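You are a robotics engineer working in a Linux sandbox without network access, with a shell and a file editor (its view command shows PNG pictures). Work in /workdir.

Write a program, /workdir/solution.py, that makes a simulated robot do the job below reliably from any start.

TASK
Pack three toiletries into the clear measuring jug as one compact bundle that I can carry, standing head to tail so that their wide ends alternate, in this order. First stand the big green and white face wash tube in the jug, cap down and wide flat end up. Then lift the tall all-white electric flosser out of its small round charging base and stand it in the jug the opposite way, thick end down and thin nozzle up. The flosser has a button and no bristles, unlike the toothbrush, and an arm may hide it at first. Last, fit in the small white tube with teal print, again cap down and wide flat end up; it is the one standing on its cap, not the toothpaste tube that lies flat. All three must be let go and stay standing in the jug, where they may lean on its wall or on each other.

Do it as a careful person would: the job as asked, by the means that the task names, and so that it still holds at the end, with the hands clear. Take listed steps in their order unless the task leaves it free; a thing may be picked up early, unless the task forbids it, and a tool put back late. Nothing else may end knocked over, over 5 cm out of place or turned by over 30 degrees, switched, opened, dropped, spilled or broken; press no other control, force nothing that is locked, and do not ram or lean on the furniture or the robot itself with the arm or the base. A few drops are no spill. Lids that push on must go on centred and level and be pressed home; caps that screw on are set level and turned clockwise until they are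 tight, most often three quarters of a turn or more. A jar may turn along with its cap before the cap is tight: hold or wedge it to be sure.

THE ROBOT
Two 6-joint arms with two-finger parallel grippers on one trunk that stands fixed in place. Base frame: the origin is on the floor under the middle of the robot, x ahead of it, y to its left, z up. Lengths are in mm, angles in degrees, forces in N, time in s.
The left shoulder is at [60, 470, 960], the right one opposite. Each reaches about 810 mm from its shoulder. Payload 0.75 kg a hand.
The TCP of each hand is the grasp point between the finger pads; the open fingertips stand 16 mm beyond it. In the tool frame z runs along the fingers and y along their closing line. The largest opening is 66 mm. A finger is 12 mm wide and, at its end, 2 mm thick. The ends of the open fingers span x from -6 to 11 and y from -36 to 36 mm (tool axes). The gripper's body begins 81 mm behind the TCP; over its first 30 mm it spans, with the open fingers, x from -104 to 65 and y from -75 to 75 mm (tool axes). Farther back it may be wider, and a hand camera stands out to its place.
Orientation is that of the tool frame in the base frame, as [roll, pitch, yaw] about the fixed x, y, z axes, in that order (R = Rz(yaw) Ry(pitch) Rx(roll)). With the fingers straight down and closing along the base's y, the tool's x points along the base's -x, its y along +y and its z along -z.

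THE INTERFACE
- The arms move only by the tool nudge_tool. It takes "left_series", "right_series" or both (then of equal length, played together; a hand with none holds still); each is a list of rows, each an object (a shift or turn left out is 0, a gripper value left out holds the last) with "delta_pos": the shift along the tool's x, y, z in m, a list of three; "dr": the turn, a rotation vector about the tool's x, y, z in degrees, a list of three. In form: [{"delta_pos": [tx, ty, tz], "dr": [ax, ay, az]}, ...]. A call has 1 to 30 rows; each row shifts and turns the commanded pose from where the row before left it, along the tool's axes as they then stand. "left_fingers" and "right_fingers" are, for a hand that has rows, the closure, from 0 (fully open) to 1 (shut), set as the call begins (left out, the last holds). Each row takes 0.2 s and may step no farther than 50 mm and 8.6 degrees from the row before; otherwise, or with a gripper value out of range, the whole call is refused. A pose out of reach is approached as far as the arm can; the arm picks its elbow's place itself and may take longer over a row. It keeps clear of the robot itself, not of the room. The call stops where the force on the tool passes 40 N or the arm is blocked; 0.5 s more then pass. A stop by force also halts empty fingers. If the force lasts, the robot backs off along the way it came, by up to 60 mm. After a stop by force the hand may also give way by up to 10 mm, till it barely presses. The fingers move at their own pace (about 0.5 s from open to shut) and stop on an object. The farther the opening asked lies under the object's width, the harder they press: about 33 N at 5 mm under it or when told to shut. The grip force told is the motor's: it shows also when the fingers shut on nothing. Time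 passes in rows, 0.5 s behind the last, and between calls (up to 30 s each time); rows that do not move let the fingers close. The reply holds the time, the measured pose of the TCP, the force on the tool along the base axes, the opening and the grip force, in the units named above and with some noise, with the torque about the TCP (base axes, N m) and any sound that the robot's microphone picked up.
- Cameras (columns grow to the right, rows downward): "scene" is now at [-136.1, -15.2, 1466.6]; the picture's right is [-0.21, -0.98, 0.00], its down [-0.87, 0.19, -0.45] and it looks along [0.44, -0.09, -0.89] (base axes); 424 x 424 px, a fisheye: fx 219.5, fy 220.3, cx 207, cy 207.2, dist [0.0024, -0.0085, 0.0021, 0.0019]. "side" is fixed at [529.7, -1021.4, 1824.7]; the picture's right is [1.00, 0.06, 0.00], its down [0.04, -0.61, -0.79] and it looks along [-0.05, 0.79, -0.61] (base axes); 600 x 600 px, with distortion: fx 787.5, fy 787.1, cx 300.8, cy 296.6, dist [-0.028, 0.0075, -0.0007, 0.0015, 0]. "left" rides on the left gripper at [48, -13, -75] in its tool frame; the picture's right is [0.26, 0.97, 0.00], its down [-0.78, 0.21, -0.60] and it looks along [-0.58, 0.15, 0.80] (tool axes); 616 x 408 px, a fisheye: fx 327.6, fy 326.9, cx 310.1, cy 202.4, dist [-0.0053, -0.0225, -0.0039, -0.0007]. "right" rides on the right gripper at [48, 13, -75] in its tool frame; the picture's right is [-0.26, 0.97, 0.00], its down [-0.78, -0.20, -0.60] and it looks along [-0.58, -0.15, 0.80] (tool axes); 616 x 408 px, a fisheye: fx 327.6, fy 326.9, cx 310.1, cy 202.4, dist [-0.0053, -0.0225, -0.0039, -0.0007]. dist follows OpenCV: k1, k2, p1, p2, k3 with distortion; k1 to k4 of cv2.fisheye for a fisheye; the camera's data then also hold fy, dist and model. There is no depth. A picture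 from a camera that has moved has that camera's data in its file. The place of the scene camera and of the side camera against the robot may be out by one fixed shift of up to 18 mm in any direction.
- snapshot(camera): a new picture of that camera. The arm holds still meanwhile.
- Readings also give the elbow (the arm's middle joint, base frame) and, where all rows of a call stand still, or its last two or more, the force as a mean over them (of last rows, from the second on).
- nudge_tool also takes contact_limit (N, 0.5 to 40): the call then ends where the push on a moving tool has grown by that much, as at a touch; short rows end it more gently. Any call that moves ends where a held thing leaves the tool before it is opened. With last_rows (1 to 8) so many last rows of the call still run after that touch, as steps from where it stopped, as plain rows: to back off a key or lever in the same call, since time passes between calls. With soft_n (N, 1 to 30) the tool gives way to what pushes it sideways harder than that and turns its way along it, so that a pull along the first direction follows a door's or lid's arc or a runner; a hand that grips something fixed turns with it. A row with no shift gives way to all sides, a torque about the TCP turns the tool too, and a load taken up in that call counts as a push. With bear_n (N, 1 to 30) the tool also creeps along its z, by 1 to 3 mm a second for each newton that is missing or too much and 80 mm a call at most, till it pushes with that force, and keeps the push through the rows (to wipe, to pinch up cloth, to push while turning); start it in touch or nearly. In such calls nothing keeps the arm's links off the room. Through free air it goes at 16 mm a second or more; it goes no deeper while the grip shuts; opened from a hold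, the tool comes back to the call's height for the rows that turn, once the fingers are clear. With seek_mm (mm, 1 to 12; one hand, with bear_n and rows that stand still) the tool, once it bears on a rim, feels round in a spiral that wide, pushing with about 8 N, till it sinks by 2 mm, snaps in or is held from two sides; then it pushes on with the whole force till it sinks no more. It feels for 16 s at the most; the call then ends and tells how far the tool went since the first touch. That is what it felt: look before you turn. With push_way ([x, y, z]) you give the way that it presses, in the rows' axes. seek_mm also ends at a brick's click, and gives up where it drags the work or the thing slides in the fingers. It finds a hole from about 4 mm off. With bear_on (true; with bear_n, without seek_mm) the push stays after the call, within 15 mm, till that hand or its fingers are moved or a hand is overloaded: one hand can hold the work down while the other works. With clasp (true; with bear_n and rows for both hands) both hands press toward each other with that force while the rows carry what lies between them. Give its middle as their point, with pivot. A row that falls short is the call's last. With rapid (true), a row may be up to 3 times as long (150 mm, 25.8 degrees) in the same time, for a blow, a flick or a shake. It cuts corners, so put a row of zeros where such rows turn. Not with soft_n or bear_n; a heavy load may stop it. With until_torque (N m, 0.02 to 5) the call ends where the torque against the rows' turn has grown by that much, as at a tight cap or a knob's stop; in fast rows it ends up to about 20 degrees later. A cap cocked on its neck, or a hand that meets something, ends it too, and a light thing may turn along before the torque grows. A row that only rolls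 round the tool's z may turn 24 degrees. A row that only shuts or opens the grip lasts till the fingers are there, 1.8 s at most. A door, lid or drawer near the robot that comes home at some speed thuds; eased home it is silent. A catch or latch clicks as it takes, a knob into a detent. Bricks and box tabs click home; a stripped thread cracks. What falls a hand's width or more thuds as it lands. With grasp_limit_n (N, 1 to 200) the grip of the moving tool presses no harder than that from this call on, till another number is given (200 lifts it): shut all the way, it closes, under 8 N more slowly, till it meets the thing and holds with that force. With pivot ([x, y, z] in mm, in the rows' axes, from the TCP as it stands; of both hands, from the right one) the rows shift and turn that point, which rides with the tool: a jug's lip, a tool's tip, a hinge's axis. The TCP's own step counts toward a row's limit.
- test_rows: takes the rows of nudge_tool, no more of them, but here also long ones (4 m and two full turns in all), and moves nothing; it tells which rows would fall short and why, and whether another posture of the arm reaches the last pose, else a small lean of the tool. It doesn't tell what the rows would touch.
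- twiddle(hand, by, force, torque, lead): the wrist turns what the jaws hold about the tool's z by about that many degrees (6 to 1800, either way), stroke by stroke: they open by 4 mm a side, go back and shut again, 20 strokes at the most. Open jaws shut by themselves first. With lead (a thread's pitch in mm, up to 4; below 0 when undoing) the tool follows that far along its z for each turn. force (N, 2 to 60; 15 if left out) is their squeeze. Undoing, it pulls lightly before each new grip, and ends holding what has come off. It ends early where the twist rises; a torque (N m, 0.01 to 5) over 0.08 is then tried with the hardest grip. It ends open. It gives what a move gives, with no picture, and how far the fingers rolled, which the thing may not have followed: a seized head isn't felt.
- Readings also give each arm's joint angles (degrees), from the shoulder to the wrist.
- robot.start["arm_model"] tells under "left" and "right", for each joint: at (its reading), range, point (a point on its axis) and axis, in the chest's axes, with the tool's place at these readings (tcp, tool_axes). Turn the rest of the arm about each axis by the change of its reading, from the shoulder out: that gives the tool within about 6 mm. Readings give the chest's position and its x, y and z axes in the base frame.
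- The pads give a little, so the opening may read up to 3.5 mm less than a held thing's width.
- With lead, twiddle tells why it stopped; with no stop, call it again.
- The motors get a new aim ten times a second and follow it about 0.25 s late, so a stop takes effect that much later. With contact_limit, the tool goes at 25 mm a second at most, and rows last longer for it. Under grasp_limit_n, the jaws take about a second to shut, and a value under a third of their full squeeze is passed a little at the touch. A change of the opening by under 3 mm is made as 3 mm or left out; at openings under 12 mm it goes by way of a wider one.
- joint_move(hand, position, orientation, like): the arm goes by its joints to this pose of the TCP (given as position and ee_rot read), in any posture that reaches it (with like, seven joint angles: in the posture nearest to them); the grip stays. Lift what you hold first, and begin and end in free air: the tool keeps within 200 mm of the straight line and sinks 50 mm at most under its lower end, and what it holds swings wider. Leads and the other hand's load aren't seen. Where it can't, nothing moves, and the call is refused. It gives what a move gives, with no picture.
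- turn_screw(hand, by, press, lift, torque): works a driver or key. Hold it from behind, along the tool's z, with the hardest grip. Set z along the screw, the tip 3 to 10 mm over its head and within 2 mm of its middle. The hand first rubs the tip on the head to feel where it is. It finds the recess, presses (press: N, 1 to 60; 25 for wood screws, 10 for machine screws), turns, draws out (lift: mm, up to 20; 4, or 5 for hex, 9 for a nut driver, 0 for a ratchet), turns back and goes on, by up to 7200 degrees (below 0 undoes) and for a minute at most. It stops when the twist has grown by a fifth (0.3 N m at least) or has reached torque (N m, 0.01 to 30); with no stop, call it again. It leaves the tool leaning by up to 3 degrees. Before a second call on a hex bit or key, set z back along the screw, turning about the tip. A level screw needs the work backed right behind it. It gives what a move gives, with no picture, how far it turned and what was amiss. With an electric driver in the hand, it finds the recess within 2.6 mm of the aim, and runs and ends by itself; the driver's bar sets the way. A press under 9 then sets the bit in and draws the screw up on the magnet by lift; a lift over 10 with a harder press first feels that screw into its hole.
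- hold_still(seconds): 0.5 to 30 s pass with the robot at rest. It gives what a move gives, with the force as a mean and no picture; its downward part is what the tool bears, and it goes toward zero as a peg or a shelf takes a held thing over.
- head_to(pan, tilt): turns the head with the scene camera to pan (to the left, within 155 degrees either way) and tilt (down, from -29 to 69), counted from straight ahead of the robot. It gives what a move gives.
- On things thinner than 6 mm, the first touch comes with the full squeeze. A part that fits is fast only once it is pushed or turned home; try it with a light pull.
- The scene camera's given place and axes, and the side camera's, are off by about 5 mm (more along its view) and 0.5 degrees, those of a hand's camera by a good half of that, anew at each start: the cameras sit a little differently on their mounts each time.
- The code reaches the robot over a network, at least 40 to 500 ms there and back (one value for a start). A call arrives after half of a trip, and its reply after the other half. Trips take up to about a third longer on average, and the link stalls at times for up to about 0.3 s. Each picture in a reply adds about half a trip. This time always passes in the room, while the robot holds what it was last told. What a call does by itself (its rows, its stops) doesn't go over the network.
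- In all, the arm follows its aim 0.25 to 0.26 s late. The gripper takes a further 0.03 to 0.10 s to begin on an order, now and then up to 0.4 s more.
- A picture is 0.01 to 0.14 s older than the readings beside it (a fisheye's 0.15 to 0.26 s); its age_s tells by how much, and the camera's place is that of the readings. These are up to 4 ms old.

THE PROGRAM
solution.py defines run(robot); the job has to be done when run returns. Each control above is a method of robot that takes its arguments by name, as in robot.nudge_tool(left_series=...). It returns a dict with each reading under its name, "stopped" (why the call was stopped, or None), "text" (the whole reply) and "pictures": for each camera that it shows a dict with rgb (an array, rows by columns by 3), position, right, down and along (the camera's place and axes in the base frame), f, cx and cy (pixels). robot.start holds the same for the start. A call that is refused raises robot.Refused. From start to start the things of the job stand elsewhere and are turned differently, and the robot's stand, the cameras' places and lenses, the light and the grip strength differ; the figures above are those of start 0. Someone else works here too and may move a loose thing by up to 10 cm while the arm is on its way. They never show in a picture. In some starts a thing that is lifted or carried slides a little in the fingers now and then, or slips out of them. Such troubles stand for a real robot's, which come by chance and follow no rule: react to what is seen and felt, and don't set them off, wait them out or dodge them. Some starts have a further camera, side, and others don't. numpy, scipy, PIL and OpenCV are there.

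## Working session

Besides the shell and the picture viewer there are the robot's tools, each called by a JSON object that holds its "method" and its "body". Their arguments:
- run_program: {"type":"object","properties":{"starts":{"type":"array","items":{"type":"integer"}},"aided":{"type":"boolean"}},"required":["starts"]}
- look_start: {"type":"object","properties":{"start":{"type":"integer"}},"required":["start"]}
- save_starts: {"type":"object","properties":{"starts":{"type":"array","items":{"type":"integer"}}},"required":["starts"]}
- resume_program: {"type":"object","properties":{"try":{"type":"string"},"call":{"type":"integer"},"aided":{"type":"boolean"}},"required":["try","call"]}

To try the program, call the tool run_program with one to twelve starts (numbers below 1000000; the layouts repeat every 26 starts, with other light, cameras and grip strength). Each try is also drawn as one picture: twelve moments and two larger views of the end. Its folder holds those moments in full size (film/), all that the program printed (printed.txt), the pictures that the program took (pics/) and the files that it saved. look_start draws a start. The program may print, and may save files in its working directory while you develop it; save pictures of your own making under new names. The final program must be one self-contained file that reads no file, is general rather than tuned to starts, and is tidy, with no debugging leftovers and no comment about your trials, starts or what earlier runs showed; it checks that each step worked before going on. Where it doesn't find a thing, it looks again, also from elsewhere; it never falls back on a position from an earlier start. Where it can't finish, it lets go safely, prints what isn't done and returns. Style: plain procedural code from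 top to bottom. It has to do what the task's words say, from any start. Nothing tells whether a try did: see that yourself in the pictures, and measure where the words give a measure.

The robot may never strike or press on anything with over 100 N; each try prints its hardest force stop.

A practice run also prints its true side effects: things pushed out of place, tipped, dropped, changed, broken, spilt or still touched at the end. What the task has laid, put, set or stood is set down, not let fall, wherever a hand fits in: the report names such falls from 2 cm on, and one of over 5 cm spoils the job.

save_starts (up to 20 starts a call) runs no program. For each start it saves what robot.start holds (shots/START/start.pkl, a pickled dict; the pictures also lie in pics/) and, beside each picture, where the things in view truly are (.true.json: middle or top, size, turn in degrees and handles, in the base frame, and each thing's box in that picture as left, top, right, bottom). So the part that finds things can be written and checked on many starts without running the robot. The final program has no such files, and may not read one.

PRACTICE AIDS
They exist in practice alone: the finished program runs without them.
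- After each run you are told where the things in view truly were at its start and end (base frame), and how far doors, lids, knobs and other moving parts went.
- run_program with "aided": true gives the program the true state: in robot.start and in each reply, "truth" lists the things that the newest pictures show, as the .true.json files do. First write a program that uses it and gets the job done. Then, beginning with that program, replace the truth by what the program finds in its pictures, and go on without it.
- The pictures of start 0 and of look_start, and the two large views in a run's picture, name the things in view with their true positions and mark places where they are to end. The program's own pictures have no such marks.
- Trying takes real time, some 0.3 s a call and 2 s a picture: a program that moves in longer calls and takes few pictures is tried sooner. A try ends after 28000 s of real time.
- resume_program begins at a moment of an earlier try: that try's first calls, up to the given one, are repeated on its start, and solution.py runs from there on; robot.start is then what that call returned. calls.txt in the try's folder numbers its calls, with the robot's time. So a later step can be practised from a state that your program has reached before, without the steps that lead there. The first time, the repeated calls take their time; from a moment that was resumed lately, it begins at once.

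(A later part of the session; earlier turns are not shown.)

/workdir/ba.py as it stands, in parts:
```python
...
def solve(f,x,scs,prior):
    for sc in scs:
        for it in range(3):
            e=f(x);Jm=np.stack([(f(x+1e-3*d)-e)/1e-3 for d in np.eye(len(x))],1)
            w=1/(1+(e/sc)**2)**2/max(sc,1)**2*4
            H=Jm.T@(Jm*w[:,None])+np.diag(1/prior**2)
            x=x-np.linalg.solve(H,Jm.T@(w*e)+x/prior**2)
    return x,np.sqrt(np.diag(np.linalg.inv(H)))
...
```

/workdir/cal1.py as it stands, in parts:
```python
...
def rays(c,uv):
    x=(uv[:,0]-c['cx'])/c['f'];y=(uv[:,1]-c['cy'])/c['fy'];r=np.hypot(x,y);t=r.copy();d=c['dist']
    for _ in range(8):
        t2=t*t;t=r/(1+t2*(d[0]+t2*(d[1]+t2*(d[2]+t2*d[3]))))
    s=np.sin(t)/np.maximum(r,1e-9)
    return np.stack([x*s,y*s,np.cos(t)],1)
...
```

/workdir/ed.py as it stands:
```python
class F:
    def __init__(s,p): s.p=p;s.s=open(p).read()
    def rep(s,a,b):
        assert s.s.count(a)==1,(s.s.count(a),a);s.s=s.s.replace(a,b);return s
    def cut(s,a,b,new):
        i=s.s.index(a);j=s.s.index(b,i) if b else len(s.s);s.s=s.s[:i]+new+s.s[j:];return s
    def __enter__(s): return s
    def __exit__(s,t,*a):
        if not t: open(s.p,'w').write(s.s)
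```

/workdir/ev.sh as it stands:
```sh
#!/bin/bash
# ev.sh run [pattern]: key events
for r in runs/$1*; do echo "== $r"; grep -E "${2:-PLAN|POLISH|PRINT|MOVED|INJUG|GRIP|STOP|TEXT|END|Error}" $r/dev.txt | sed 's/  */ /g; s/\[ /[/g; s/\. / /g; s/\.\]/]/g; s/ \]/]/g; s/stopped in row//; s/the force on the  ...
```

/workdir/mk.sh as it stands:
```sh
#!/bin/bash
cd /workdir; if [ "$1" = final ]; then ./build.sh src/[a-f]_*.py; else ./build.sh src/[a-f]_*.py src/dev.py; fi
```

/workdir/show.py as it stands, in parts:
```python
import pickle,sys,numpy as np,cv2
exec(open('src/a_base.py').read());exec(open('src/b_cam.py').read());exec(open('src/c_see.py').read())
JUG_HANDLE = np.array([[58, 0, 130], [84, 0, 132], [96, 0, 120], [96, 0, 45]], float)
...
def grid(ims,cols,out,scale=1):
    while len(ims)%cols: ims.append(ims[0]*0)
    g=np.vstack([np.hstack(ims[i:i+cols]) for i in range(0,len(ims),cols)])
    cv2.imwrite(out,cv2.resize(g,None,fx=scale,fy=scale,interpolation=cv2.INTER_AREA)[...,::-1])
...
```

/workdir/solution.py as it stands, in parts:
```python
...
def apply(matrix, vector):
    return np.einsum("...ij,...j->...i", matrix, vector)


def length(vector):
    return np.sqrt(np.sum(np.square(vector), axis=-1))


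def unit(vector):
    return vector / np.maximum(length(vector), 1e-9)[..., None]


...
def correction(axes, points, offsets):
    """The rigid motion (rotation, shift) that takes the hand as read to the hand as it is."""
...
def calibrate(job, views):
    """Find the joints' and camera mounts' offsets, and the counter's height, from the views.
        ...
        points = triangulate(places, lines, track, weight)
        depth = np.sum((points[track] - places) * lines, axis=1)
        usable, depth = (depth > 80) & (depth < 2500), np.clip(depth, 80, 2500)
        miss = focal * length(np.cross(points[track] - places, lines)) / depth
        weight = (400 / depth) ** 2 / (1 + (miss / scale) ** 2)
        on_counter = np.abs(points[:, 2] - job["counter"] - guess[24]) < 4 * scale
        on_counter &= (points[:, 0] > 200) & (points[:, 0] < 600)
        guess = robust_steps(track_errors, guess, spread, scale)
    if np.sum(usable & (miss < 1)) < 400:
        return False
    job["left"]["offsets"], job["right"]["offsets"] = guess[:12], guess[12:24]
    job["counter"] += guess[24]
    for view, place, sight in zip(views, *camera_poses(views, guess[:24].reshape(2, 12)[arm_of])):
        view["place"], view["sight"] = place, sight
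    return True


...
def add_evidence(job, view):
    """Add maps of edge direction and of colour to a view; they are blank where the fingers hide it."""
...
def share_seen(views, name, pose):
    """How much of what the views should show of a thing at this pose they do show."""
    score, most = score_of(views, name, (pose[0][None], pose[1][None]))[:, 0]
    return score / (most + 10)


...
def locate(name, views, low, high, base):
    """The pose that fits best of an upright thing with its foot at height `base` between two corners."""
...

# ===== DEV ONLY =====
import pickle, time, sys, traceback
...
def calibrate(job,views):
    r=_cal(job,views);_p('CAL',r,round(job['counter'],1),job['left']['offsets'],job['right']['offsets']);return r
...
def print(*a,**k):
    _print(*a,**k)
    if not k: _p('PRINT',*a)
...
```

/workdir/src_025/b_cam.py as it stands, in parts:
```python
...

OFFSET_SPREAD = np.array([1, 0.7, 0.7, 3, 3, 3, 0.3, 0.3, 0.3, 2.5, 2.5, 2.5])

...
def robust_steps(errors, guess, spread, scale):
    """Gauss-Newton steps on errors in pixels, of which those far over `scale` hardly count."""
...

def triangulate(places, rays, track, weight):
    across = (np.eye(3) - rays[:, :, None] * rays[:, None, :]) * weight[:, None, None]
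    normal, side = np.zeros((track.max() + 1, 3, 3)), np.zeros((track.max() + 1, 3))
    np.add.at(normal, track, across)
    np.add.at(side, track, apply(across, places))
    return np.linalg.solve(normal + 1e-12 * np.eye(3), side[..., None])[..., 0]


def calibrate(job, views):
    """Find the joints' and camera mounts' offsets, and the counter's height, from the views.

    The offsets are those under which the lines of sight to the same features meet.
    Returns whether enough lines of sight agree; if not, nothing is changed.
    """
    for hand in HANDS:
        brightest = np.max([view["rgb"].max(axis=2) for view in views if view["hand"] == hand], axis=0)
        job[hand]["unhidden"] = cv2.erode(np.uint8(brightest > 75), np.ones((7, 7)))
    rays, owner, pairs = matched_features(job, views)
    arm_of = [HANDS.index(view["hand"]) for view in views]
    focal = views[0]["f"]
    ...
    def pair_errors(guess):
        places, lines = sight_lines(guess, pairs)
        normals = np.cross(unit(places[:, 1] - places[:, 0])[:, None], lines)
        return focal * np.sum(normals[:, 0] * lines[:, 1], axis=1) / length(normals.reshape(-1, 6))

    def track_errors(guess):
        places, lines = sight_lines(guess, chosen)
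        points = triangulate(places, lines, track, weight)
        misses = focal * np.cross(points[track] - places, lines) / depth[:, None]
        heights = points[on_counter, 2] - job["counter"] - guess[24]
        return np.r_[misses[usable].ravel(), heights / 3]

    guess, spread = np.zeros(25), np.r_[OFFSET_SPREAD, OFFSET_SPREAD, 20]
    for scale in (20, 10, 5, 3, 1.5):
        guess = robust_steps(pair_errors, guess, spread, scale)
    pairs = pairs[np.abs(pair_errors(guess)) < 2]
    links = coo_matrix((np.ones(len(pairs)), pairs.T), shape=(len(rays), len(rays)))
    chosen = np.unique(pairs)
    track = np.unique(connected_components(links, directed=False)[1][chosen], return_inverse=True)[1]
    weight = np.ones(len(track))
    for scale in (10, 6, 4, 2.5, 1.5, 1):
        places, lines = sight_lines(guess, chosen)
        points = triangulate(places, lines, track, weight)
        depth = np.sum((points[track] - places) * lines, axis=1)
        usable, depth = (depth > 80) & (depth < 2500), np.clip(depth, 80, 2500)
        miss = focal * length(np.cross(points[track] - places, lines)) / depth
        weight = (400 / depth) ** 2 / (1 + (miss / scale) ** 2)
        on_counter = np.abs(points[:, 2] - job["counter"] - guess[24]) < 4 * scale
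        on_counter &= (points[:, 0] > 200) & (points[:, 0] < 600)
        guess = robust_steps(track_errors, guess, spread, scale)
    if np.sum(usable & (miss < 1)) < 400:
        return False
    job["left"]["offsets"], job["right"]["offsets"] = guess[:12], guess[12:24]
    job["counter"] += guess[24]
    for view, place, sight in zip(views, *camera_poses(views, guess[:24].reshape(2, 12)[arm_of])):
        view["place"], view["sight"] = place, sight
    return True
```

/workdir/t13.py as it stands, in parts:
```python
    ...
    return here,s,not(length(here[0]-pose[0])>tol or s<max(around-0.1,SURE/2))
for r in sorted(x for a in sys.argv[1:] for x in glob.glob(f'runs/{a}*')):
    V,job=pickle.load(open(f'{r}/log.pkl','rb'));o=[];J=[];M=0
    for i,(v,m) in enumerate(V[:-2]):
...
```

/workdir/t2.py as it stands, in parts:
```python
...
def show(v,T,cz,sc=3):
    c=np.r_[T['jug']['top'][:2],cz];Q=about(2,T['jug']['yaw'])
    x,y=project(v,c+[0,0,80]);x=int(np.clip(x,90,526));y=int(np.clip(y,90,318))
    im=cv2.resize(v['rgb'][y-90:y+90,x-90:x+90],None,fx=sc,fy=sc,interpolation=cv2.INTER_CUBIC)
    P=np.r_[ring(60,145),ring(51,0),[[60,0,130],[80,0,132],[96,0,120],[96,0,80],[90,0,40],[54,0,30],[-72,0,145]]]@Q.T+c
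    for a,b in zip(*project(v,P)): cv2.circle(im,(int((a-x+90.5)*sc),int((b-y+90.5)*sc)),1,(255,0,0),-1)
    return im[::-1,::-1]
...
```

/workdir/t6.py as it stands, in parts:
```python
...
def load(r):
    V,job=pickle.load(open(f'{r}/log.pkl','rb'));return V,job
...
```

```bash
cd /workdir && ./ev.sh 025_start52 "PLAN|  (face wash|flosser|small tube) (left|right)|PRINT|CONFIRM|FIND|INJUG|GRIP|STOP|TEXT|fingers 0"
```

```text
== runs/025_start52
 66.3 FIND jug True [377 -145 898] 0.47 
 66.3 FIND face wash True [416 -4 898] 0.42 
 66.3 FIND flosser True [790 307 915] 0.41 
 66.3 FIND small tube True [405 -322 898] 0.50 
 66.3 PLAN 3.24
 66.3 face wash right [-7 -21 22 65 1 -0 -3 -6 13 -3 126]
 66.3 flosser left [26 11 -82 15 5 -19 24 -2 -13 3 184]
 66.3 small tube right [-15 23 51 74 -1 -10 -6 15 -58 1 104]
 103.5 PRINT Setback with the face wash: the jug is no longer where it was
 159.7 FIND jug True [376 -145 898] 0.38 
 159.7 FIND face wash True [417 -3 898] 0.62 
 159.7 FIND small tube True [404 -322 898] 0.31 
 159.7 PLAN 3.22
 159.7 face wash right [15 18 113 60 8 -15 -28 -4 13 0 126]
 159.7 flosser left [-3 -28 -51 15 10 10 -4 2 -13 -1 184]
 159.7 small tube right [-26 14 -21 75 3 -0 -3 -15 -59 -3 104]
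 183.1 CONFIRM jug [-1.6 -0.7 0] 0.24 
 188.8 CONFIRM face wash [1.3 -1.3 0] 0.68 
 194.4 CONFIRM face wash [-0.3 0.8 0] 0.71 
 208.7 pick_tube/grasp_as_planned/grasp r fingers 0 -> 12.7 32.9
 219.4 CONFIRM jug [-0.2 0.1 0] 0.17 
 219.4 GRIP face wash [-0.8 0 125.2 60.5] -> [15.2 -0.4 116.5 58.8] 0.57
 227.3 GRIP face wash [15.2 -0.4 116.5 58.8] -> [14.5 -0.2 126.1 60] 0.56
 247.9 CONFIRM jug [0.1 4.1 0] 0.44 
 247.9 INJUG face wash True [8 26] 1 0.53 0.3 0.7 | 
 259.5 CONFIRM jug [0.9 0.4 0] 0.40 
 259.5 INJUG face wash True [7 25] 1 0.55 0.3 0.7 0.6 | 
 282.9 CONFIRM flosser [11.9 -1.8 0] 0.41 
 292.5 pick_flosser/grasp_as_planned/grasp l fingers 0 -> 0.0 29.4
 292.5 PRINT Setback with the flosser: the fingers have closed to 0.0 mm, which isn't a grip on it
 362.5 FIND jug True [377 -140 898] 0.37 
 362.5 INJUG face wash True [7 25] 1 0.55 0.2 0.1 0.5 0.6 0.5 0.7 | 
 391.4 FIND flosser True [774 311 915] 0.46 
 391.4 FIND small tube True [404 -322 898] 0.31 
 391.4 PLAN 1.97
 391.4 flosser left [13 -24 -64 20 9 -26 -5 0 -13 -2 184]
 391.4 small tube right [-27 1 10 77 -3 -7 -3 15 -55 -2 104]
 424.5 CONFIRM flosser [-3.9 2.5 0] 0.46 
 433.7 pick_flosser/grasp_as_planned/grasp l fingers 0 -> 6.1 33.0
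 433.7 GRIP flosser [0.4 0 186.6 19.8] -> [3.4 -0.1 179.3 18] 0.42 0.21
 436.7 GRIP flosser [3.4 -0.1 179.3 18] -> [3 0.3 180.7 16.2] 0.36 0.19
 448.3 CONFIRM jug [2 -1.3 0] 0.51 
 456.9 CONFIRM jug [2.5 -0.9 0] 0.47 
 456.9 GRIP flosser [0.4 0 188 19.8] -> [-4.4 -1.4 184.3 22.6] 0.37 0.53
 468.7 PRINT Setback with the flosser: something was in its way into the jug
 503.0 FIND jug True [379 -140 898] 0.54 
 503.0 INJUG face wash True [7 26] 1 0.70 0.7 0.6 0.6 | 
 503.0 FIND small tube True [405 -321 898] 0.67 
 503.0 PLAN 1.76
 503.0 flosser left [8 -26 -72 23 9 -36 8 1 -62 -1 184]
 503.0 small tube right [-28 4 0 76 3 4 -7 15 -57 -3 104]
 515.5 CONFIRM jug [1.5 -1.1 0] 0.50 
 521.5 CONFIRM jug [1.5 -1.5 0] 0.48 
 521.5 GRIP flosser [-4.4 -1.4 184.3 22.6] -> [-5 -1.5 183.2 22.8] 0.34 0.42
 529.4 GRIP flosser [-5 -1.5 183.2 22.8] -> [-5.7 -1.6 181.4 22.4] 0.44 0.38
 536.8 GRIP flosser [-5.7 -1.6 181.4 22.4] -> [-5.5 -1.4 181.4 22.1] 0.42 0.53
 551.9 CONFIRM jug [-1.2 -2.4 0] 0.10 
 551.9 INJUG face wash True [5 24] 3 0.47 0.4 0.4 | 
 551.9 INJUG flosser True [7 -25] 1 0.43 0.6 0.2 | 
 563.7 CONFIRM jug [-2.4 0.4 0] 0.37 
 569.3 CONFIRM small tube [-0.4 -0.5 0] 0.70 
 574.9 CONFIRM small tube [0.3 0.9 0] 0.66 
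 587.1 pick_tube/grasp_as_planned/grasp r fingers 0 -> 9.1 33.4
 595.6 CONFIRM jug [-1.4 -1 0] 0.24 
 595.6 GRIP small tube [0.2 0 103.1 75.7] -> [8.7 -0 99.6 76.3] 0.35
 601.3 GRIP small tube [8.7 -0 99.6 76.3] -> [8 -0.1 98.3 77.1] 0.33
 622.5 CONFIRM jug [-1.8 -1.6 0] 0.30 
 622.5 INJUG face wash True [10 20] 6 0.34 0.2 0.5 | 
 622.5 INJUG flosser True [10 -26] 2 0.43 0.4 0.4 | 
 622.5 INJUG small tube True [-25 5] 1 0.54 0.4 0.6 | 
 634.2 PRINT All three stand in the jug.
```

```bash
cd /workdir && grep -h "CAL" runs/025_*/dev.txt | sed 's/  */ /g' && python3 - <<'EOF'
import sys;sys.path.insert(0,'/workdir')
from show import *
V,job=pickle.load(open('runs/025_start52/log.pkl','rb'))
grid([np.ascontiguousarray(V[i][0]['rgb'][::-1,::-1]) for i in range(14)],4,'v/show.png',0.55)
EOF
```

```text
 66.3 CAL True 897.7 [-0.7 0.2 -0.8 2.2 2.5 -5.2 0. 0.5 0. -6.8 3.4 4.3] [-1.3 0.5 -0.2 0.1 2.4 -1.3 0.4 -0.2 -0. 4.4 0.1 -6.1]
 63.4 CAL True 900.0 [-2.2 0.3 -0.8 4.3 2.4 -4.2 0.1 0.2 -0.1 0.1 1.3 0. ] [-1. 0. 0. 3.4 -0.4 -1. -0.3 -0.3 0. -3. -1.8 3.2]
 79.3 CAL True 901.4 [ 0.1 -0. -0.2 0.2 0.2 -0.9 0. -0.1 -0. -0.7 -0.3 5.2] [ 0.2 0. -0.1 -0.8 0.4 -1.3 0.1 -0.1 -0. -2.1 1. -5. ]
 72.1 CAL True 900.8 [-0.5 0.1 -0.3 0.3 0.6 1.6 -0.3 -0. -0. 4.3 2. 1.5] [-1. 0.2 -0.4 3.2 -0.2 0.9 -0.1 -0.1 0. 0.6 -1.8 0.2]
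 64.6 CAL True 900.4 [-0.1 0. -0.3 -0.3 0.3 0.5 -0.1 -0.1 0. 2.1 -2.7 -1.6] [ 0.7 0.1 -0.2 -1.4 -0.7 3.8 0.2 -0.2 0.1 0.2 -3.6 -4.2]
 70.6 CAL True 902.3 [-0.7 0. -0.6 2.7 0.3 0.1 0.1 -0.2 0. -1.8 -2.8 -1.7] [ 1.3 0.4 -0.4 -4.8 0.6 -0.5 -0.1 -0.1 0. 1. 1.3 0.2]
 69.2 CAL True 899.8 [ 0.3 0.3 -0.2 -1. 1.4 -3.3 0.2 -0. 0.1 4.1 -4.6 2. ] [ 1.3 0.4 -0.2 -3.4 0.8 1.5 0.1 -0.1 -0. -4.3 2.7 3.9]
 76.4 CAL True 900.7 [-0.1 0.3 -0.5 -0.5 1.3 0.3 -0.4 -0.1 0. -1.6 0.7 -0.4] [ 0.6 0.2 -0.2 -1. -0.3 -2.7 -0. 0.1 -0. 0.1 0.1 0.5]
 67.9 CAL True 904.1 [ 0.5 -0.4 -0.1 -0.9 -1.3 5.2 0. -0.1 -0.1 -2.3 -0.1 4.1] [ 0.4 -0.4 -0. -1.3 -0.9 -2.7 0.3 -0.3 -0. -1.1 0. -0.4]
```

View /workdir/v/show.png

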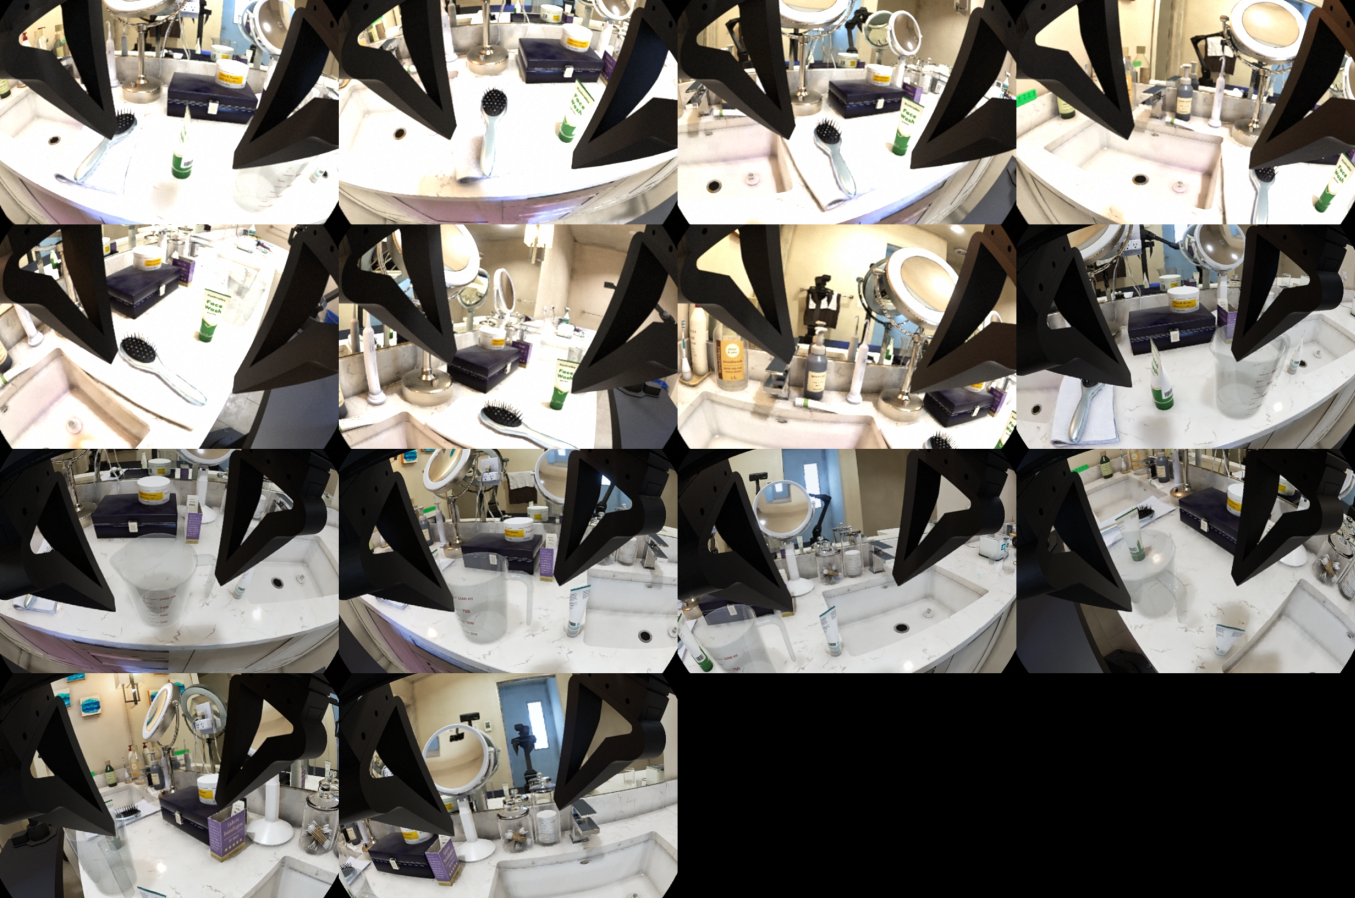

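```bash
cd /workdir && ls runs/025_start52 && cat > t14.py <<'EOF'
# calibration study: python3 t14.py solfile gain runs..   (gain: overexpose left synthetically; 1 = none)
import sys,pickle,glob,time,numpy as np
src=open(sys.argv[1]).read().split('# ===== DEV ONLY')[0]
src=src.replace('    if np.sum(usable & (miss < 1)) < 400:','    job["dbg"]=dict(locals())\n    if np.sum(usable & (miss < 1)) < 400:')
exec(src)
np.set_printoptions(precision=1,suppress=True,linewidth=200)
gain=float(sys.argv[2])
for r in sorted(x for a in sys.argv[3:] for x in glob.glob(f'runs/{a}*')):
    try: V,old=pickle.load(open(f'{r}/log.pkl','rb'))
    except Exception: continue
    views=[dict(v) for v,m in V[:14]]
    for v in views:
        if v['hand']=='left' and gain!=1:
            med=np.percentile(V[1][0]['rgb'].mean(axis=2),75)
            v['rgb']=np.uint8(np.clip(v['rgb']*(gain*200/med),0,255))
    job={'counter':900.0,'left':{},'right':{}};t=time.time()
    ok=calibrate(job,views);t=time.time()-t;d=job['dbg']
    good=d['usable']&(d['miss']<1);arm=np.array(d['arm_of'])[d['owner'][d['chosen']]];tr=d['track']
    L=np.bincount(tr[good&(arm==0)],minlength=tr.max()+1);R=np.bincount(tr[good&(arm==1)],minlength=tr.max()+1)
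    o=f"{r[5:]:12s} {ok} {t:.0f}s sat {[round(np.mean(views[k]['rgb'].min(axis=2)>245),2) for k in (1,8)]} good {good.sum()} L{(L>1).sum()} R{(R>1).sum()} X{((L>0)&(R>0)).sum()} z{job['counter']:.0f}"
    if ok:
        vs=[add_evidence(job,v) for v in views];T=V[-1][1]['things'] if False else V[14][1]['things']
        for n in ('face wash','small tube','jug','flosser'):
            p=T[n];base=job['counter']+17*(n=='flosser')
            ps=[locate(n,part,p[0]-25,p[0]+25,base) for part in (vs[:7],vs[7:],vs)]
            sh=[share_seen(part,n,q) for part,q in zip((vs[:7],vs[7:],vs),ps)]
            o+=f" | {n[:2]} {length(ps[0][0]-ps[1][0]):.0f}{'?'*int(min(sh[:2])<0.3)} {sh[2]:.2f}" if n!='flosser' else f" | fl {sh[2]:.2f}"
        o+=f" | dm {np.r_[job['left']['offsets']-old['left']['offsets'],job['right']['offsets']-old['right']['offsets']][[9,10,11,21,22,23]].round()}"
    print(o.replace('np.float64',''),flush=True)
EOF
cp solution.py /tmp/sol025.py; (OMP_NUM_THREADS=1 timeout 560 python3 t14.py /tmp/sol025.py 1 025 > /tmp/a.txt &  OMP_NUM_THREADS=1 timeout 560 python3 t14.py /tmp/sol025.py 1 024 023 > /tmp/b.txt; wait); cat /tmp/a.txt /tmp/b.txt | cut -d'|' -f1-5
```

```text
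calls.txt
dev.txt
film
film.png
log.pkl
pics
printed.txt
solution.py
025_start52  True 6s sat [(0.31), (0.0)] good 1919 L310 R372 X144 z898 | fa 8 0.42 | sm 6? 0.50 | ju 7? 0.47 | fl 0.41 
025_start53  True 7s sat [(0.05), (0.0)] good 2137 L326 R390 X224 z900 | fa 1 0.75 | sm 1 0.70 | ju 1 0.53 | fl 0.52 
025_start54  True 6s sat [(0.0), (0.0)] good 2143 L307 R386 X267 z901 | fa 1 0.78 | sm 6 0.43 | ju 2 0.54 | fl 0.54 
025_start55  True 6s sat [(0.0), (0.0)] good 2234 L371 R390 X272 z901 | fa 0 0.72 | sm 2 0.58 | ju 1 0.57 | fl 0.51 
025_start56  True 6s sat [(0.02), (0.0)] good 2071 L323 R379 X234 z900 | fa 0 0.73 | sm 1 0.59 | ju 2 0.55 | fl 0.54 
025_start57  True 6s sat [(0.08), (0.24)] good 1725 L319 R283 X172 z902 | fa 3 0.69 | sm 6? 0.64 | ju 5 0.55 | fl 0.54 
025_start58  True 7s sat [(0.0), (0.05)] good 2078 L365 R317 X237 z900 | fa 2 0.76 | sm 4 0.59 | ju 1 0.51 | fl 0.57 
025_start59  True 6s sat [(0.0), (0.0)] good 1975 L299 R383 X212 z901 | fa 0 0.73 | sm 2 0.68 | ju 1 0.62 | fl 0.55 
025_start60  True 7s sat [(0.0), (0.0)] good 2422 L399 R396 X294 z904 | fa 1 0.74 | sm 1 0.65 | ju 2 0.56 | fl 0.53 
023_start13  True 7s sat [(0.0), (0.0)] good 2008 L310 R333 X261 z899 | fa 2 0.66 | sm 1 0.72 | ju 1 0.54 | fl 0.58 
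023_start17  True 6s sat [(0.0), (0.0)] good 2021 L349 R346 X183 z899 | fa 3 0.69 | sm 5 0.42 | ju 0 0.49 | fl 0.54 
023_start18  True 7s sat [(0.01), (0.0)] good 2287 L347 R354 X330 z898 | fa 0 0.67 | sm 1 0.56 | ju 1 0.57 | fl 0.55 
023_start20  True 6s sat [(0.0), (0.0)] good 2083 L368 R356 X192 z898 | fa 1 0.70 | sm 1 0.68 | ju 2 0.49 | fl 0.51 
024_start1   True 7s sat [(0.0), (0.0)] good 2029 L341 R351 X197 z901 | fa 2 0.74 | sm 2 0.67 | ju 1 0.54 | fl 0.51 
024_start21  True 7s sat [(0.0), (0.0)] good 2407 L407 R368 X329 z902 | fa 1 0.67 | sm 4 0.53 | ju 1 0.54 | fl 0.55 
024_start23  True 6s sat [(0.0), (0.0)] good 2027 L246 R403 X252 z900 | fa 0 0.69 | sm 0 0.75 | ju 1 0.51 | fl 0.53 
024_start24  True 7s sat [(0.0), (0.0)] good 2551 L406 R437 X306 z900 | fa 1 0.71 | sm 2 0.70 | ju 1 0.57 | fl 0.59 
024_start25  True 6s sat [(0.0), (0.0)] good 1612 L281 R270 X173 z902 | fa 1 0.61 | sm 3 0.54 | ju 1 0.58 | fl 0.55 
024_start3   True 5s sat [(0.0), (0.05)] good 2085 L330 R367 X249 z902 | fa 1 0.72 | sm 0 0.61 | ju 1 0.57 | fl 0.49 
024_start44  True 5s sat [(0.0), (0.0)] good 2049 L330 R328 X293 z898 | fa 1 0.69 | sm 1 0.63 | ju 1 0.55 | fl 0.54 
024_start6   True 5s sat [(0.0), (0.0)] good 1826 L346 R277 X174 z901 | fa 2 0.75 | sm 12? 0.50 | ju 2 0.54 | fl 0.55 
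```

```bash
cd /workdir && cat > t15.py <<'EOF'
import sys,pickle,glob,time,numpy as np
src=open(sys.argv[1]).read().split('# ===== DEV ONLY')[0]
src=src.replace('''        guess = robust_steps(track_errors, guess, spread, scale)
''','''        guess = robust_steps(track_errors, guess, spread, scale)
        print(scale,(usable&(miss<1)).sum(),on_counter.sum(),guess.round(1))
''').replace('(10, 6, 4, 2.5, 1.5, 1):','(10, 6, 4, 2.5, 1.5, 1,1,1,1,1):').replace('    pairs = pairs[np.abs(pair_errors(guess)) < 2]','    print(len(pairs),(np.abs(pair_errors(guess)) < 2).sum(),guess.round(1))\n    pairs = pairs[np.abs(pair_errors(guess)) < 2]')
src=src.replace('    if np.sum(usable & (miss < 1)) < 400:','    job["dbg"]=dict(locals())\n    if np.sum(usable & (miss < 1)) < 400:')
exec(src)
np.set_printoptions(precision=1,suppress=True,linewidth=200)
V,old=pickle.load(open(f'runs/{sys.argv[2]}/log.pkl','rb'))
views=[dict(v) for v,m in V[:14]];job={'counter':900.0,'left':{},'right':{}}
print([(v['f'],v['fy'],v['cx'],v['cy'],v['dist']) for v in views[::7]])
calibrate(job,views);d=job['dbg']
good=d['usable']&(d['miss']<1.5);own=d['owner'][d['chosen']];tr=d['track'];P=d['points']
arm=own//7;L=np.bincount(tr[good&(arm==0)],minlength=len(P));R=np.bincount(tr[good&(arm==1)],minlength=len(P))
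im=np.full((900,1400,3),255,np.uint8)
for p,l,r in zip(P,L,R):
    if l+r>1: cv2.circle(im,(int(700-p[1]*0.8),int(900-p[0]*0.6)),2+min(l+r,6)//2,(0,0,255) if l and r else (255,0,0) if l else (0,160,0),-1 if abs(p[2]-900)<8 else 1)
cv2.imwrite('v/show.png',im)
print([ (k,int((own==k).sum()),round(float(np.median(d['miss'][own==k])),2)) for k in range(14)])
EOF
OMP_NUM_THREADS=1 python3 t15.py /tmp/sol025.py 025_start52 | sed 's/  */ /g'
```

```text
[(327.6, 326.9, 310.1, 202.4, array([-0., -0., -0., -0.])), (327.6, 326.9, 310.1, 202.4, array([-0., -0., -0., -0.]))]
10374 1769 [-0.4 0.4 -0.9 2.3 2.6 -5. -0.1 0.4 0. -5.5 0.6 3.2 -0.9 0.3 0.2 0.1 2.1 -1.3 0.4 -0.2 0. 4.2 -1.5 -4.3 0. ]
10 1770 176 [-0.7 0.2 -0.6 2.2 2.4 -5.1 -0. 0.5 0. -4. 3.6 5. -0.5 0.4 -0.2 0.1 2.5 -1.2 0.4 0. -0. 2.6 0.3 -5.9 4.3]
6 1785 152 [-0.8 0.2 -0.8 2.3 2.6 -5.2 -0.1 0.4 0. -4.3 2.2 4.9 -0.7 0.3 -0.1 0.1 2.4 -1.3 0.5 -0. -0. 2.5 0.5 -6.4 1.8]
4 1832 118 [-0.7 0.2 -0.7 2.2 2.5 -5.2 -0.1 0.5 0. -7. 2.6 4.5 -0.9 0.4 -0.1 0.1 2.3 -1.3 0.5 -0.1 -0. 3. 0.6 -6.3 -0.5]
2.5 1864 106 [-0.7 0.3 -0.8 2.2 2.5 -5.2 -0. 0.5 0. -7.2 3. 4.4 -1.1 0.4 -0.2 0.1 2.4 -1.3 0.4 -0.2 -0. 3.7 0.6 -6.3 -1.3]
1.5 1881 91 [-0.7 0.3 -0.8 2.3 2.5 -5.2 -0. 0.5 0. -6.9 3. 4.2 -1.2 0.5 -0.2 0.1 2.4 -1.3 0.4 -0.2 -0. 4. 0.4 -6.3 -1.8]
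1 1919 78 [-0.7 0.2 -0.8 2.2 2.5 -5.2 0. 0.5 0. -6.8 3.4 4.3 -1.3 0.5 -0.2 0.1 2.4 -1.3 0.4 -0.2 -0. 4.4 0.1 -6.1 -2.3]
1 1932 77 [-0.7 0.2 -0.7 2.2 2.5 -5.2 0. 0.5 0. -6.7 3.7 4.4 -1.4 0.5 -0.2 0.1 2.4 -1.3 0.4 -0.2 -0. 4.6 -0.1 -5.9 -2.6]
1 1946 77 [-0.7 0.2 -0.7 2.2 2.5 -5.2 0.1 0.5 0. -6.5 4.1 4.6 -1.5 0.5 -0.2 0.1 2.4 -1.4 0.4 -0.3 -0. 4.9 -0.3 -5.6 -2.8]
1 1962 77 [-0.7 0.1 -0.7 2.2 2.5 -5.2 0.1 0.5 0. -6.4 4.9 4.9 -1.6 0.4 -0.1 0.1 2.4 -1.4 0.3 -0.3 -0. 5.4 -0.9 -5.2 -3.2]
1 1953 77 [-0.6 -0. -0.5 2.2 2.4 -5.2 0.2 0.5 -0. -6.2 6. 5.4 -1.6 0.4 -0. 0.1 2.3 -1.4 0.2 -0.3 -0. 5.9 -1.9 -4.6 -3.6]
[(0, 237, 0.61), (1, 153, 0.52), (2, 269, 0.61), (3, 210, 0.86), (4, 175, 0.43), (5, 165, 0.41), (6, 153, 0.41), (7, 236, 0.59), (8, 143, 0.45), (9, 225, 0.35), (10, 186, 0.5), (11, 192, 0.39), (12, 189, 0.36), (13, 196, 0.48)]
```

View /workdir/v/show.png

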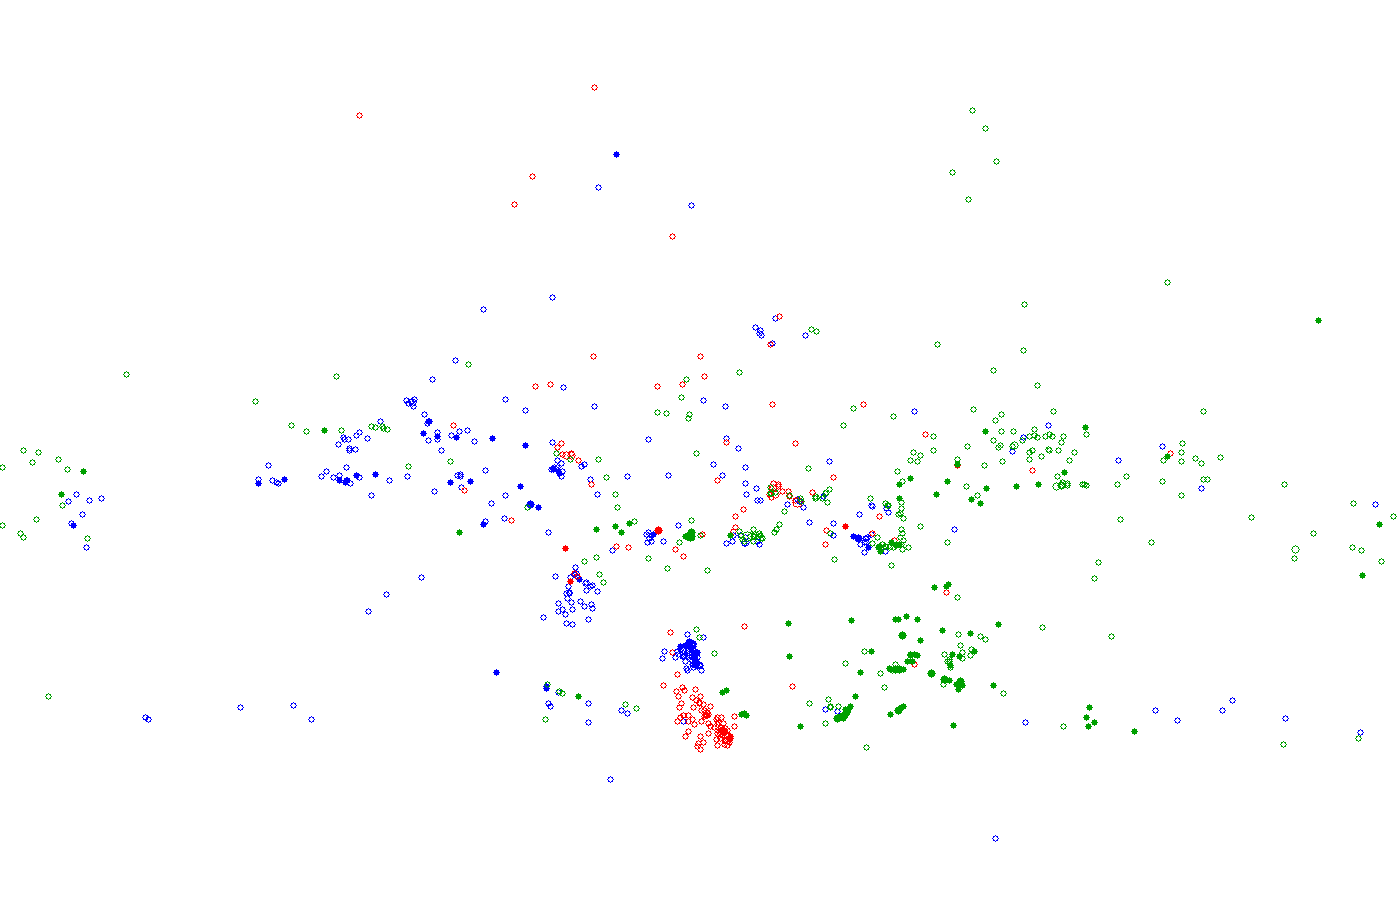

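```bash
cd /workdir; cat > /tmp/e3.py <<'EOF'
from ed import F
with F('src/b_cam.py') as f:
    f.cut('def triangulate(','def calibrate(','''def triangulate(places, rays, track, weight):
    """For each ray, the point that its track shows and the way to that from the ray's camera.

    A point is solved for as a direction from the track's first camera and a nearness, which stays
    sound where the cameras almost coincide. The way is in units of the point's distance from that camera.
    """
    first = np.unique(track, return_index=True)[1]
    apart = (places[first][track] - places) / USUAL_DEPTH
    terms = np.concatenate([np.broadcast_to(np.eye(3), (len(rays), 3, 3)), apart[..., None]], axis=2)
    across = terms - rays[:, :, None] * (rays[:, None, :] @ terms)
    ahead = np.c_[rays[first], np.zeros(len(first))]
    normal = 100 * ahead[:, :, None] * ahead[:, None, :] + np.diag([1e-9, 1e-9, 1e-9, 1e-6])
    np.add.at(normal, track, weight[:, None, None] * np.swapaxes(across, 1, 2) @ across)
    solved = np.linalg.solve(normal, (100 * ahead + [0, 0, 0, 1e-6])[..., None])[track, :, 0]
    ways = apply(terms, solved)
    return places + USUAL_DEPTH * ways / solved[:, 3:], ways


''')
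    f.rep('OFFSET_SPREAD = np','USUAL_DEPTH = 500.0\nOFFSET_SPREAD = np')
    f.rep('''        points = triangulate(places, lines, track, weight)
        misses = focal * np.cross(points[track] - places, lines) / depth[:, None]
        heights = points[on_counter, 2] - job["counter"] - guess[24]
        return np.r_[misses[usable].ravel(), heights / 3]
''','''        points, ways = triangulate(places, lines, track, weight)
        heights = points[on_counter, 2] - job["counter"] - guess[24]
        return np.r_[focal * np.cross(unit(ways), lines)[usable].ravel(), heights / 5]
''')
    f.rep('''        points = triangulate(places, lines, track, weight)
        depth = np.sum((points[track] - places) * lines, axis=1)
        usable, depth = (depth > 80) & (depth < 2500), np.clip(depth, 80, 2500)
        miss = focal * length(np.cross(points[track] - places, lines)) / depth
        weight = (400 / depth) ** 2 / (1 + (miss / scale) ** 2)
''','''        points, ways = triangulate(places, lines, track, weight)
        usable = np.sum((points - places) * lines, axis=1) > 120
        miss = focal * length(np.cross(unit(ways), lines))
        weight = 1 / np.maximum(length(ways), 0.2) ** 2 / (1 + (miss / scale) ** 2)
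''')
EOF
PYTHONPATH=. python3 /tmp/e3.py && ./mk.sh && sed -i "s/P=d\['points'\]/P=np.zeros((tr.max()+1,3));P[tr]=d['points']/" t15.py && OMP_NUM_THREADS=1 python3 t15.py solution.py 025_start52 | sed 's/  */ /g' | tail -12; (OMP_NUM_THREADS=1 timeout 500 python3 t14.py solution.py 1 025 > /tmp/a.txt &  OMP_NUM_THREADS=1 timeout 500 python3 t14.py solution.py 1 024 023 > /tmp/b.txt; wait); cat /tmp/a.txt /tmp/b.txt | sed 's/sat.*good/g/; s/  */ /g'
```

```text
10374 1769 [-0.4 0.4 -0.9 2.3 2.6 -5. -0.1 0.4 0. -5.5 0.6 3.2 -0.9 0.3 0.2 0.1 2.1 -1.3 0.4 -0.2 0. 4.2 -1.5 -4.3 0. ]
10 1997 436 [-0.7 0.2 -0.5 2.3 2.3 -5.2 -0. 0.3 0. -3.4 2.1 5.2 -0.6 0.2 0.2 0.1 2.2 -1.2 0.4 0. -0. 2.4 -0.3 -6.3 4.6]
6 2008 376 [-0.8 0.2 -0.6 2.3 2.4 -5.2 0.1 0.4 0. -3.4 2.8 5.1 -0.4 0.3 0.1 0.1 2.3 -1.2 0.5 -0. -0. 2.3 0.4 -6.9 2.6]
4 2053 319 [-0.8 0.3 -0.7 2.3 2.5 -5.2 0.1 0.4 0. -3.8 3.3 5.3 -0.5 0.4 0. 0.1 2.3 -1.3 0.4 -0. -0. 3. -0. -6.7 -0.5]
2.5 2085 282 [-0.8 0.2 -0.7 2.3 2.5 -5.3 0.2 0.4 0. -3.5 3.7 5.7 -0.4 0.3 0. 0.1 2.2 -1.3 0.4 -0.1 -0. 3.3 -0. -6.7 -1.6]
1.5 2118 266 [-0.8 0.2 -0.7 2.2 2.5 -5.2 0.1 0.4 0. -3.7 3.9 6.4 -0.4 0.4 -0. 0.1 2.2 -1.3 0.4 -0.1 -0. 3.2 0.3 -6.9 -1.4]
1 2158 236 [-0.8 0.2 -0.7 2.2 2.5 -5.2 0.1 0.4 0. -4. 4. 6.7 -0.4 0.4 -0. 0.1 2.3 -1.2 0.4 -0.1 -0. 3.2 0.3 -6.8 -1.7]
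1 2176 227 [-0.8 0.2 -0.7 2.2 2.5 -5.2 0.1 0.4 0. -4.3 4. 6.6 -0.5 0.4 -0. 0.1 2.3 -1.2 0.4 -0.1 -0. 3.2 0.3 -6.8 -1.7]
1 2187 224 [-0.8 0.2 -0.7 2.2 2.5 -5.2 0.1 0.4 0. -4.4 3.9 6.6 -0.5 0.3 -0. 0.1 2.3 -1.2 0.4 -0.1 -0. 3.2 0.3 -6.8 -1.7]
1 2188 224 [-0.8 0.2 -0.7 2.2 2.5 -5.2 0.1 0.4 0. -4.4 3.9 6.7 -0.5 0.3 -0. 0.1 2.3 -1.2 0.4 -0.1 -0. 3.3 0.3 -6.8 -1.7]
1 2194 227 [-0.8 0.2 -0.7 2.2 2.5 -5.2 0.1 0.4 0. -4.4 3.9 6.7 -0.5 0.3 -0. 0.1 2.3 -1.2 0.4 -0.1 -0. 3.3 0.3 -6.8 -1.7]
[(0, 237, 0.35), (1, 153, 0.41), (2, 269, 0.4), (3, 210, 0.37), (4, 175, 0.36), (5, 165, 0.34), (6, 153, 0.35), (7, 236, 0.34), (8, 143, 0.34), (9, 225, 0.29), (10, 186, 0.43), (11, 192, 0.29), (12, 189, 0.27), (13, 196, 0.33)]
025_start52 True 6s g 2158 L378 R386 X192 z898 | fa 4 0.61 | sm 4? 0.51 | ju 4? 0.49 | fl 0.53 | dm [ 3. 1. 2. -1. 0. -1.]
025_start53 True 7s g 2288 L344 R412 X263 z899 | fa 2 0.75 | sm 2 0.69 | ju 2 0.53 | fl 0.52 | dm [ 0. 1. 1. 0. -1. -1.]
025_start54 True 7s g 2360 L363 R423 X290 z901 | fa 1 0.78 | sm 5 0.44 | ju 1 0.54 | fl 0.54 | dm [-0. 1. -1. -1. -1. 0.]
025_start55 True 7s g 2600 L441 R454 X321 z900 | fa 0 0.72 | sm 2 0.58 | ju 1 0.57 | fl 0.51 | dm [-0. 1. -0. -0. 0. -0.]
025_start56 True 6s g 2282 L375 R403 X263 z900 | fa 0 0.73 | sm 1 0.59 | ju 2 0.55 | fl 0.54 | dm [-0. 1. -0. -0. 0. -1.]
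025_start57 True 6s g 1873 L359 R316 X177 z902 | fa 2 0.69 | sm 6? 0.64 | ju 5 0.55 | fl 0.55 | dm [-0. 1. 0. -1. -0. -1.]
025_start58 True 7s g 2278 L427 R345 X251 z900 | fa 2 0.76 | sm 4 0.59 | ju 1 0.51 | fl 0.57 | dm [ 0. 0. -0. -1. -0. -1.]
025_start59 True 6s g 2169 L332 R412 X249 z901 | fa 0 0.72 | sm 3 0.68 | ju 1 0.62 | fl 0.54 | dm [ 0. 1. -0. -1. -0. -0.]
025_start60 True 7s g 2732 L460 R455 X329 z904 | fa 0 0.74 | sm 1 0.65 | ju 2 0.56 | fl 0.53 | dm [-0. 0. -0. -0. -0. -1.]
023_start13 True 7s g 2175 L350 R365 X276 z898 | fa 3 0.65 | sm 1 0.71 | ju 1 0.54 | fl 0.57 | dm [ 0. 1. -0. -0. -1. -0.]
023_start17 True 7s g 2457 L393 R405 X314 z899 | fa 2 0.72 | sm 1 0.44 | ju 1 0.49 | fl 0.55 | dm [ 1. 2. 1. 0. -2. 1.]
023_start18 True 8s g 2636 L420 R421 X364 z898 | fa 1 0.66 | sm 1 0.57 | ju 1 0.57 | fl 0.56 | dm [-1. 1. -1. -0. -1. -0.]
023_start20 True 6s g 2342 L448 R377 X220 z897 | fa 1 0.70 | sm 2 0.67 | ju 1 0.49 | fl 0.51 | dm [-0. 0. -0. -1. -0. -0.]
024_start1 True 7s g 2153 L353 R373 X218 z900 | fa 3 0.73 | sm 3 0.66 | ju 2 0.54 | fl 0.52 | dm [ 0. 0. -0. 0. -1. -0.]
024_start21 True 8s g 2545 L427 R400 X345 z902 | fa 1 0.67 | sm 5 0.54 | ju 2 0.55 | fl 0.55 | dm [-0. 1. -0. -0. -0. -0.]
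024_start23 True 7s g 2241 L309 R432 X284 z898 | fa 1 0.69 | sm 0 0.74 | ju 1 0.51 | fl 0.52 | dm [ 0. 1. -0. -0. -1. -1.]
024_start24 True 7s g 2712 L454 R442 X339 z900 | fa 2 0.72 | sm 2 0.70 | ju 1 0.58 | fl 0.57 | dm [ 0. 1. 1. -1. -1. -0.]
024_start25 True 7s g 1983 L342 R319 X249 z902 | fa 0 0.64 | sm 1 0.59 | ju 1 0.59 | fl 0.55 | dm [ 0. 3. 0. -1. -2. -0.]
024_start3 True 5s g 2322 L403 R395 X280 z901 | fa 1 0.72 | sm 1 0.61 | ju 1 0.57 | fl 0.49 | dm [-0. 0. -1. -0. -1. -0.]
024_start44 True 5s g 2336 L378 R385 X328 z897 | fa 1 0.68 | sm 1 0.63 | ju 1 0.56 | fl 0.54 | dm [-0. 1. -0. -0. -1. -0.]
024_start6 True 5s g 2070 L369 R355 X207 z901 | fa 2 0.75 | sm 11? 0.50 | ju 1 0.54 | fl 0.54 | dm [-0. -0. -0. -0. -1. -0.]
```

```bash
cd /workdir && cat > t16.py <<'EOF'
# calibration under synthetic overexposure: change of cross-arm TCP offset and camera-vs-TCP offset
import sys,pickle,glob,time,numpy as np
exec(open(sys.argv[1]).read().split('# ===== DEV ONLY')[0])
np.set_printoptions(precision=1,suppress=True,linewidth=200)
def cal(V,gains):
    views=[dict(v) for v,m in V[:14]]
    for k,v in enumerate(views):
        g=gains[k//7]
        if g:
            med=np.percentile(V[1+7*(k//7)][0]['rgb'].mean(axis=2),75)
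            v['rgb']=np.uint8(np.clip(v['rgb']*(g*200/med),0,255))
    job={'counter':900.0,'left':{},'right':{}};ok=calibrate(job,views)
    if not ok: return None
    # a point 150 mm before each camera in the middle pose, and the TCP
    o=[]
    for k in (0,7):
        v=views[k];R,s=correction(v['axes'],v['points'],job[v['hand']]['offsets'])
        o+=[v['place']+v['sight']@[0,-100,200],R@v['read'][0]+s]
    return np.array(o),job['counter'],np.mean(views[1]['rgb'].min(axis=2)>245)
tot=[]
for r in sorted(x for a in sys.argv[2:] for x in glob.glob(f'runs/{a}*')):
    V,old=pickle.load(open(f'{r}/log.pkl','rb'));a=cal(V,(0,0));o=r[5:]
    for gains in ((1.45,0),(1.45,1.45)):
        b=cal(V,gains)
        if b is None: o+=' FAIL';continue
        d=b[0]-a[0];e=[length(d[0]-d[2]),length(d[1]-d[3]),length(d[0]-d[1]),length(d[2]-d[3])];tot.append(e)
        o+=f' | sat {b[2]:.2f} xcam,xtcp,L,R {np.array(e)} dz {b[1]-a[1]:.0f}'
    print(o,flush=True)
print('rms',np.sqrt(np.mean(np.square(tot),axis=0)))
EOF
(OMP_NUM_THREADS=1 timeout 570 python3 t16.py solution.py 024 > /tmp/a.txt &  OMP_NUM_THREADS=1 timeout 570 python3 t16.py /tmp/sol025.py 024 > /tmp/b.txt; wait); cat /tmp/a.txt; tail -1 /tmp/b.txt
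```

```text
024_start1 | sat 0.31 xcam,xtcp,L,R [3.2 2.4 1.8 1. ] dz 0 | sat 0.31 xcam,xtcp,L,R [1.6 1.5 1.9 1.7] dz 24
024_start21 | sat 0.32 xcam,xtcp,L,R [1.2 0.6 1.4 0.6] dz 0 | sat 0.32 xcam,xtcp,L,R [2.4 1.1 1.8 1.4] dz 21
024_start23 | sat 0.32 xcam,xtcp,L,R [2.7 1.5 2.7 1.4] dz 2 | sat 0.32 xcam,xtcp,L,R [3.3 3.7 1.3 2.6] dz 19
024_start24 | sat 0.28 xcam,xtcp,L,R [1.5 1.3 0.6 0.6] dz 1 | sat 0.28 xcam,xtcp,L,R [1.7 1.4 1.1 1.3] dz 18
024_start25 | sat 0.33 xcam,xtcp,L,R [1.5 1.3 1.4 0.5] dz -2 | sat 0.33 xcam,xtcp,L,R [3.  2.8 2.2 1.2] dz 27
024_start3 | sat 0.33 xcam,xtcp,L,R [2.5 2.5 0.4 1.2] dz 0 | sat 0.33 xcam,xtcp,L,R [1.2 1.  0.8 0.8] dz 18
024_start44 | sat 0.33 xcam,xtcp,L,R [1.1 1.  1.7 0.5] dz -0 | sat 0.33 xcam,xtcp,L,R [1.8 1.6 1.8 0.9] dz 18
024_start6 | sat 0.28 xcam,xtcp,L,R [4.3 3.  1.6 0.6] dz -0 | sat 0.28 xcam,xtcp,L,R [1.7 1.1 1.1 0.6] dz 22
rms [2.3 1.9 1.6 1.2]
rms [1.7 2.1 1.4 1.3]
```

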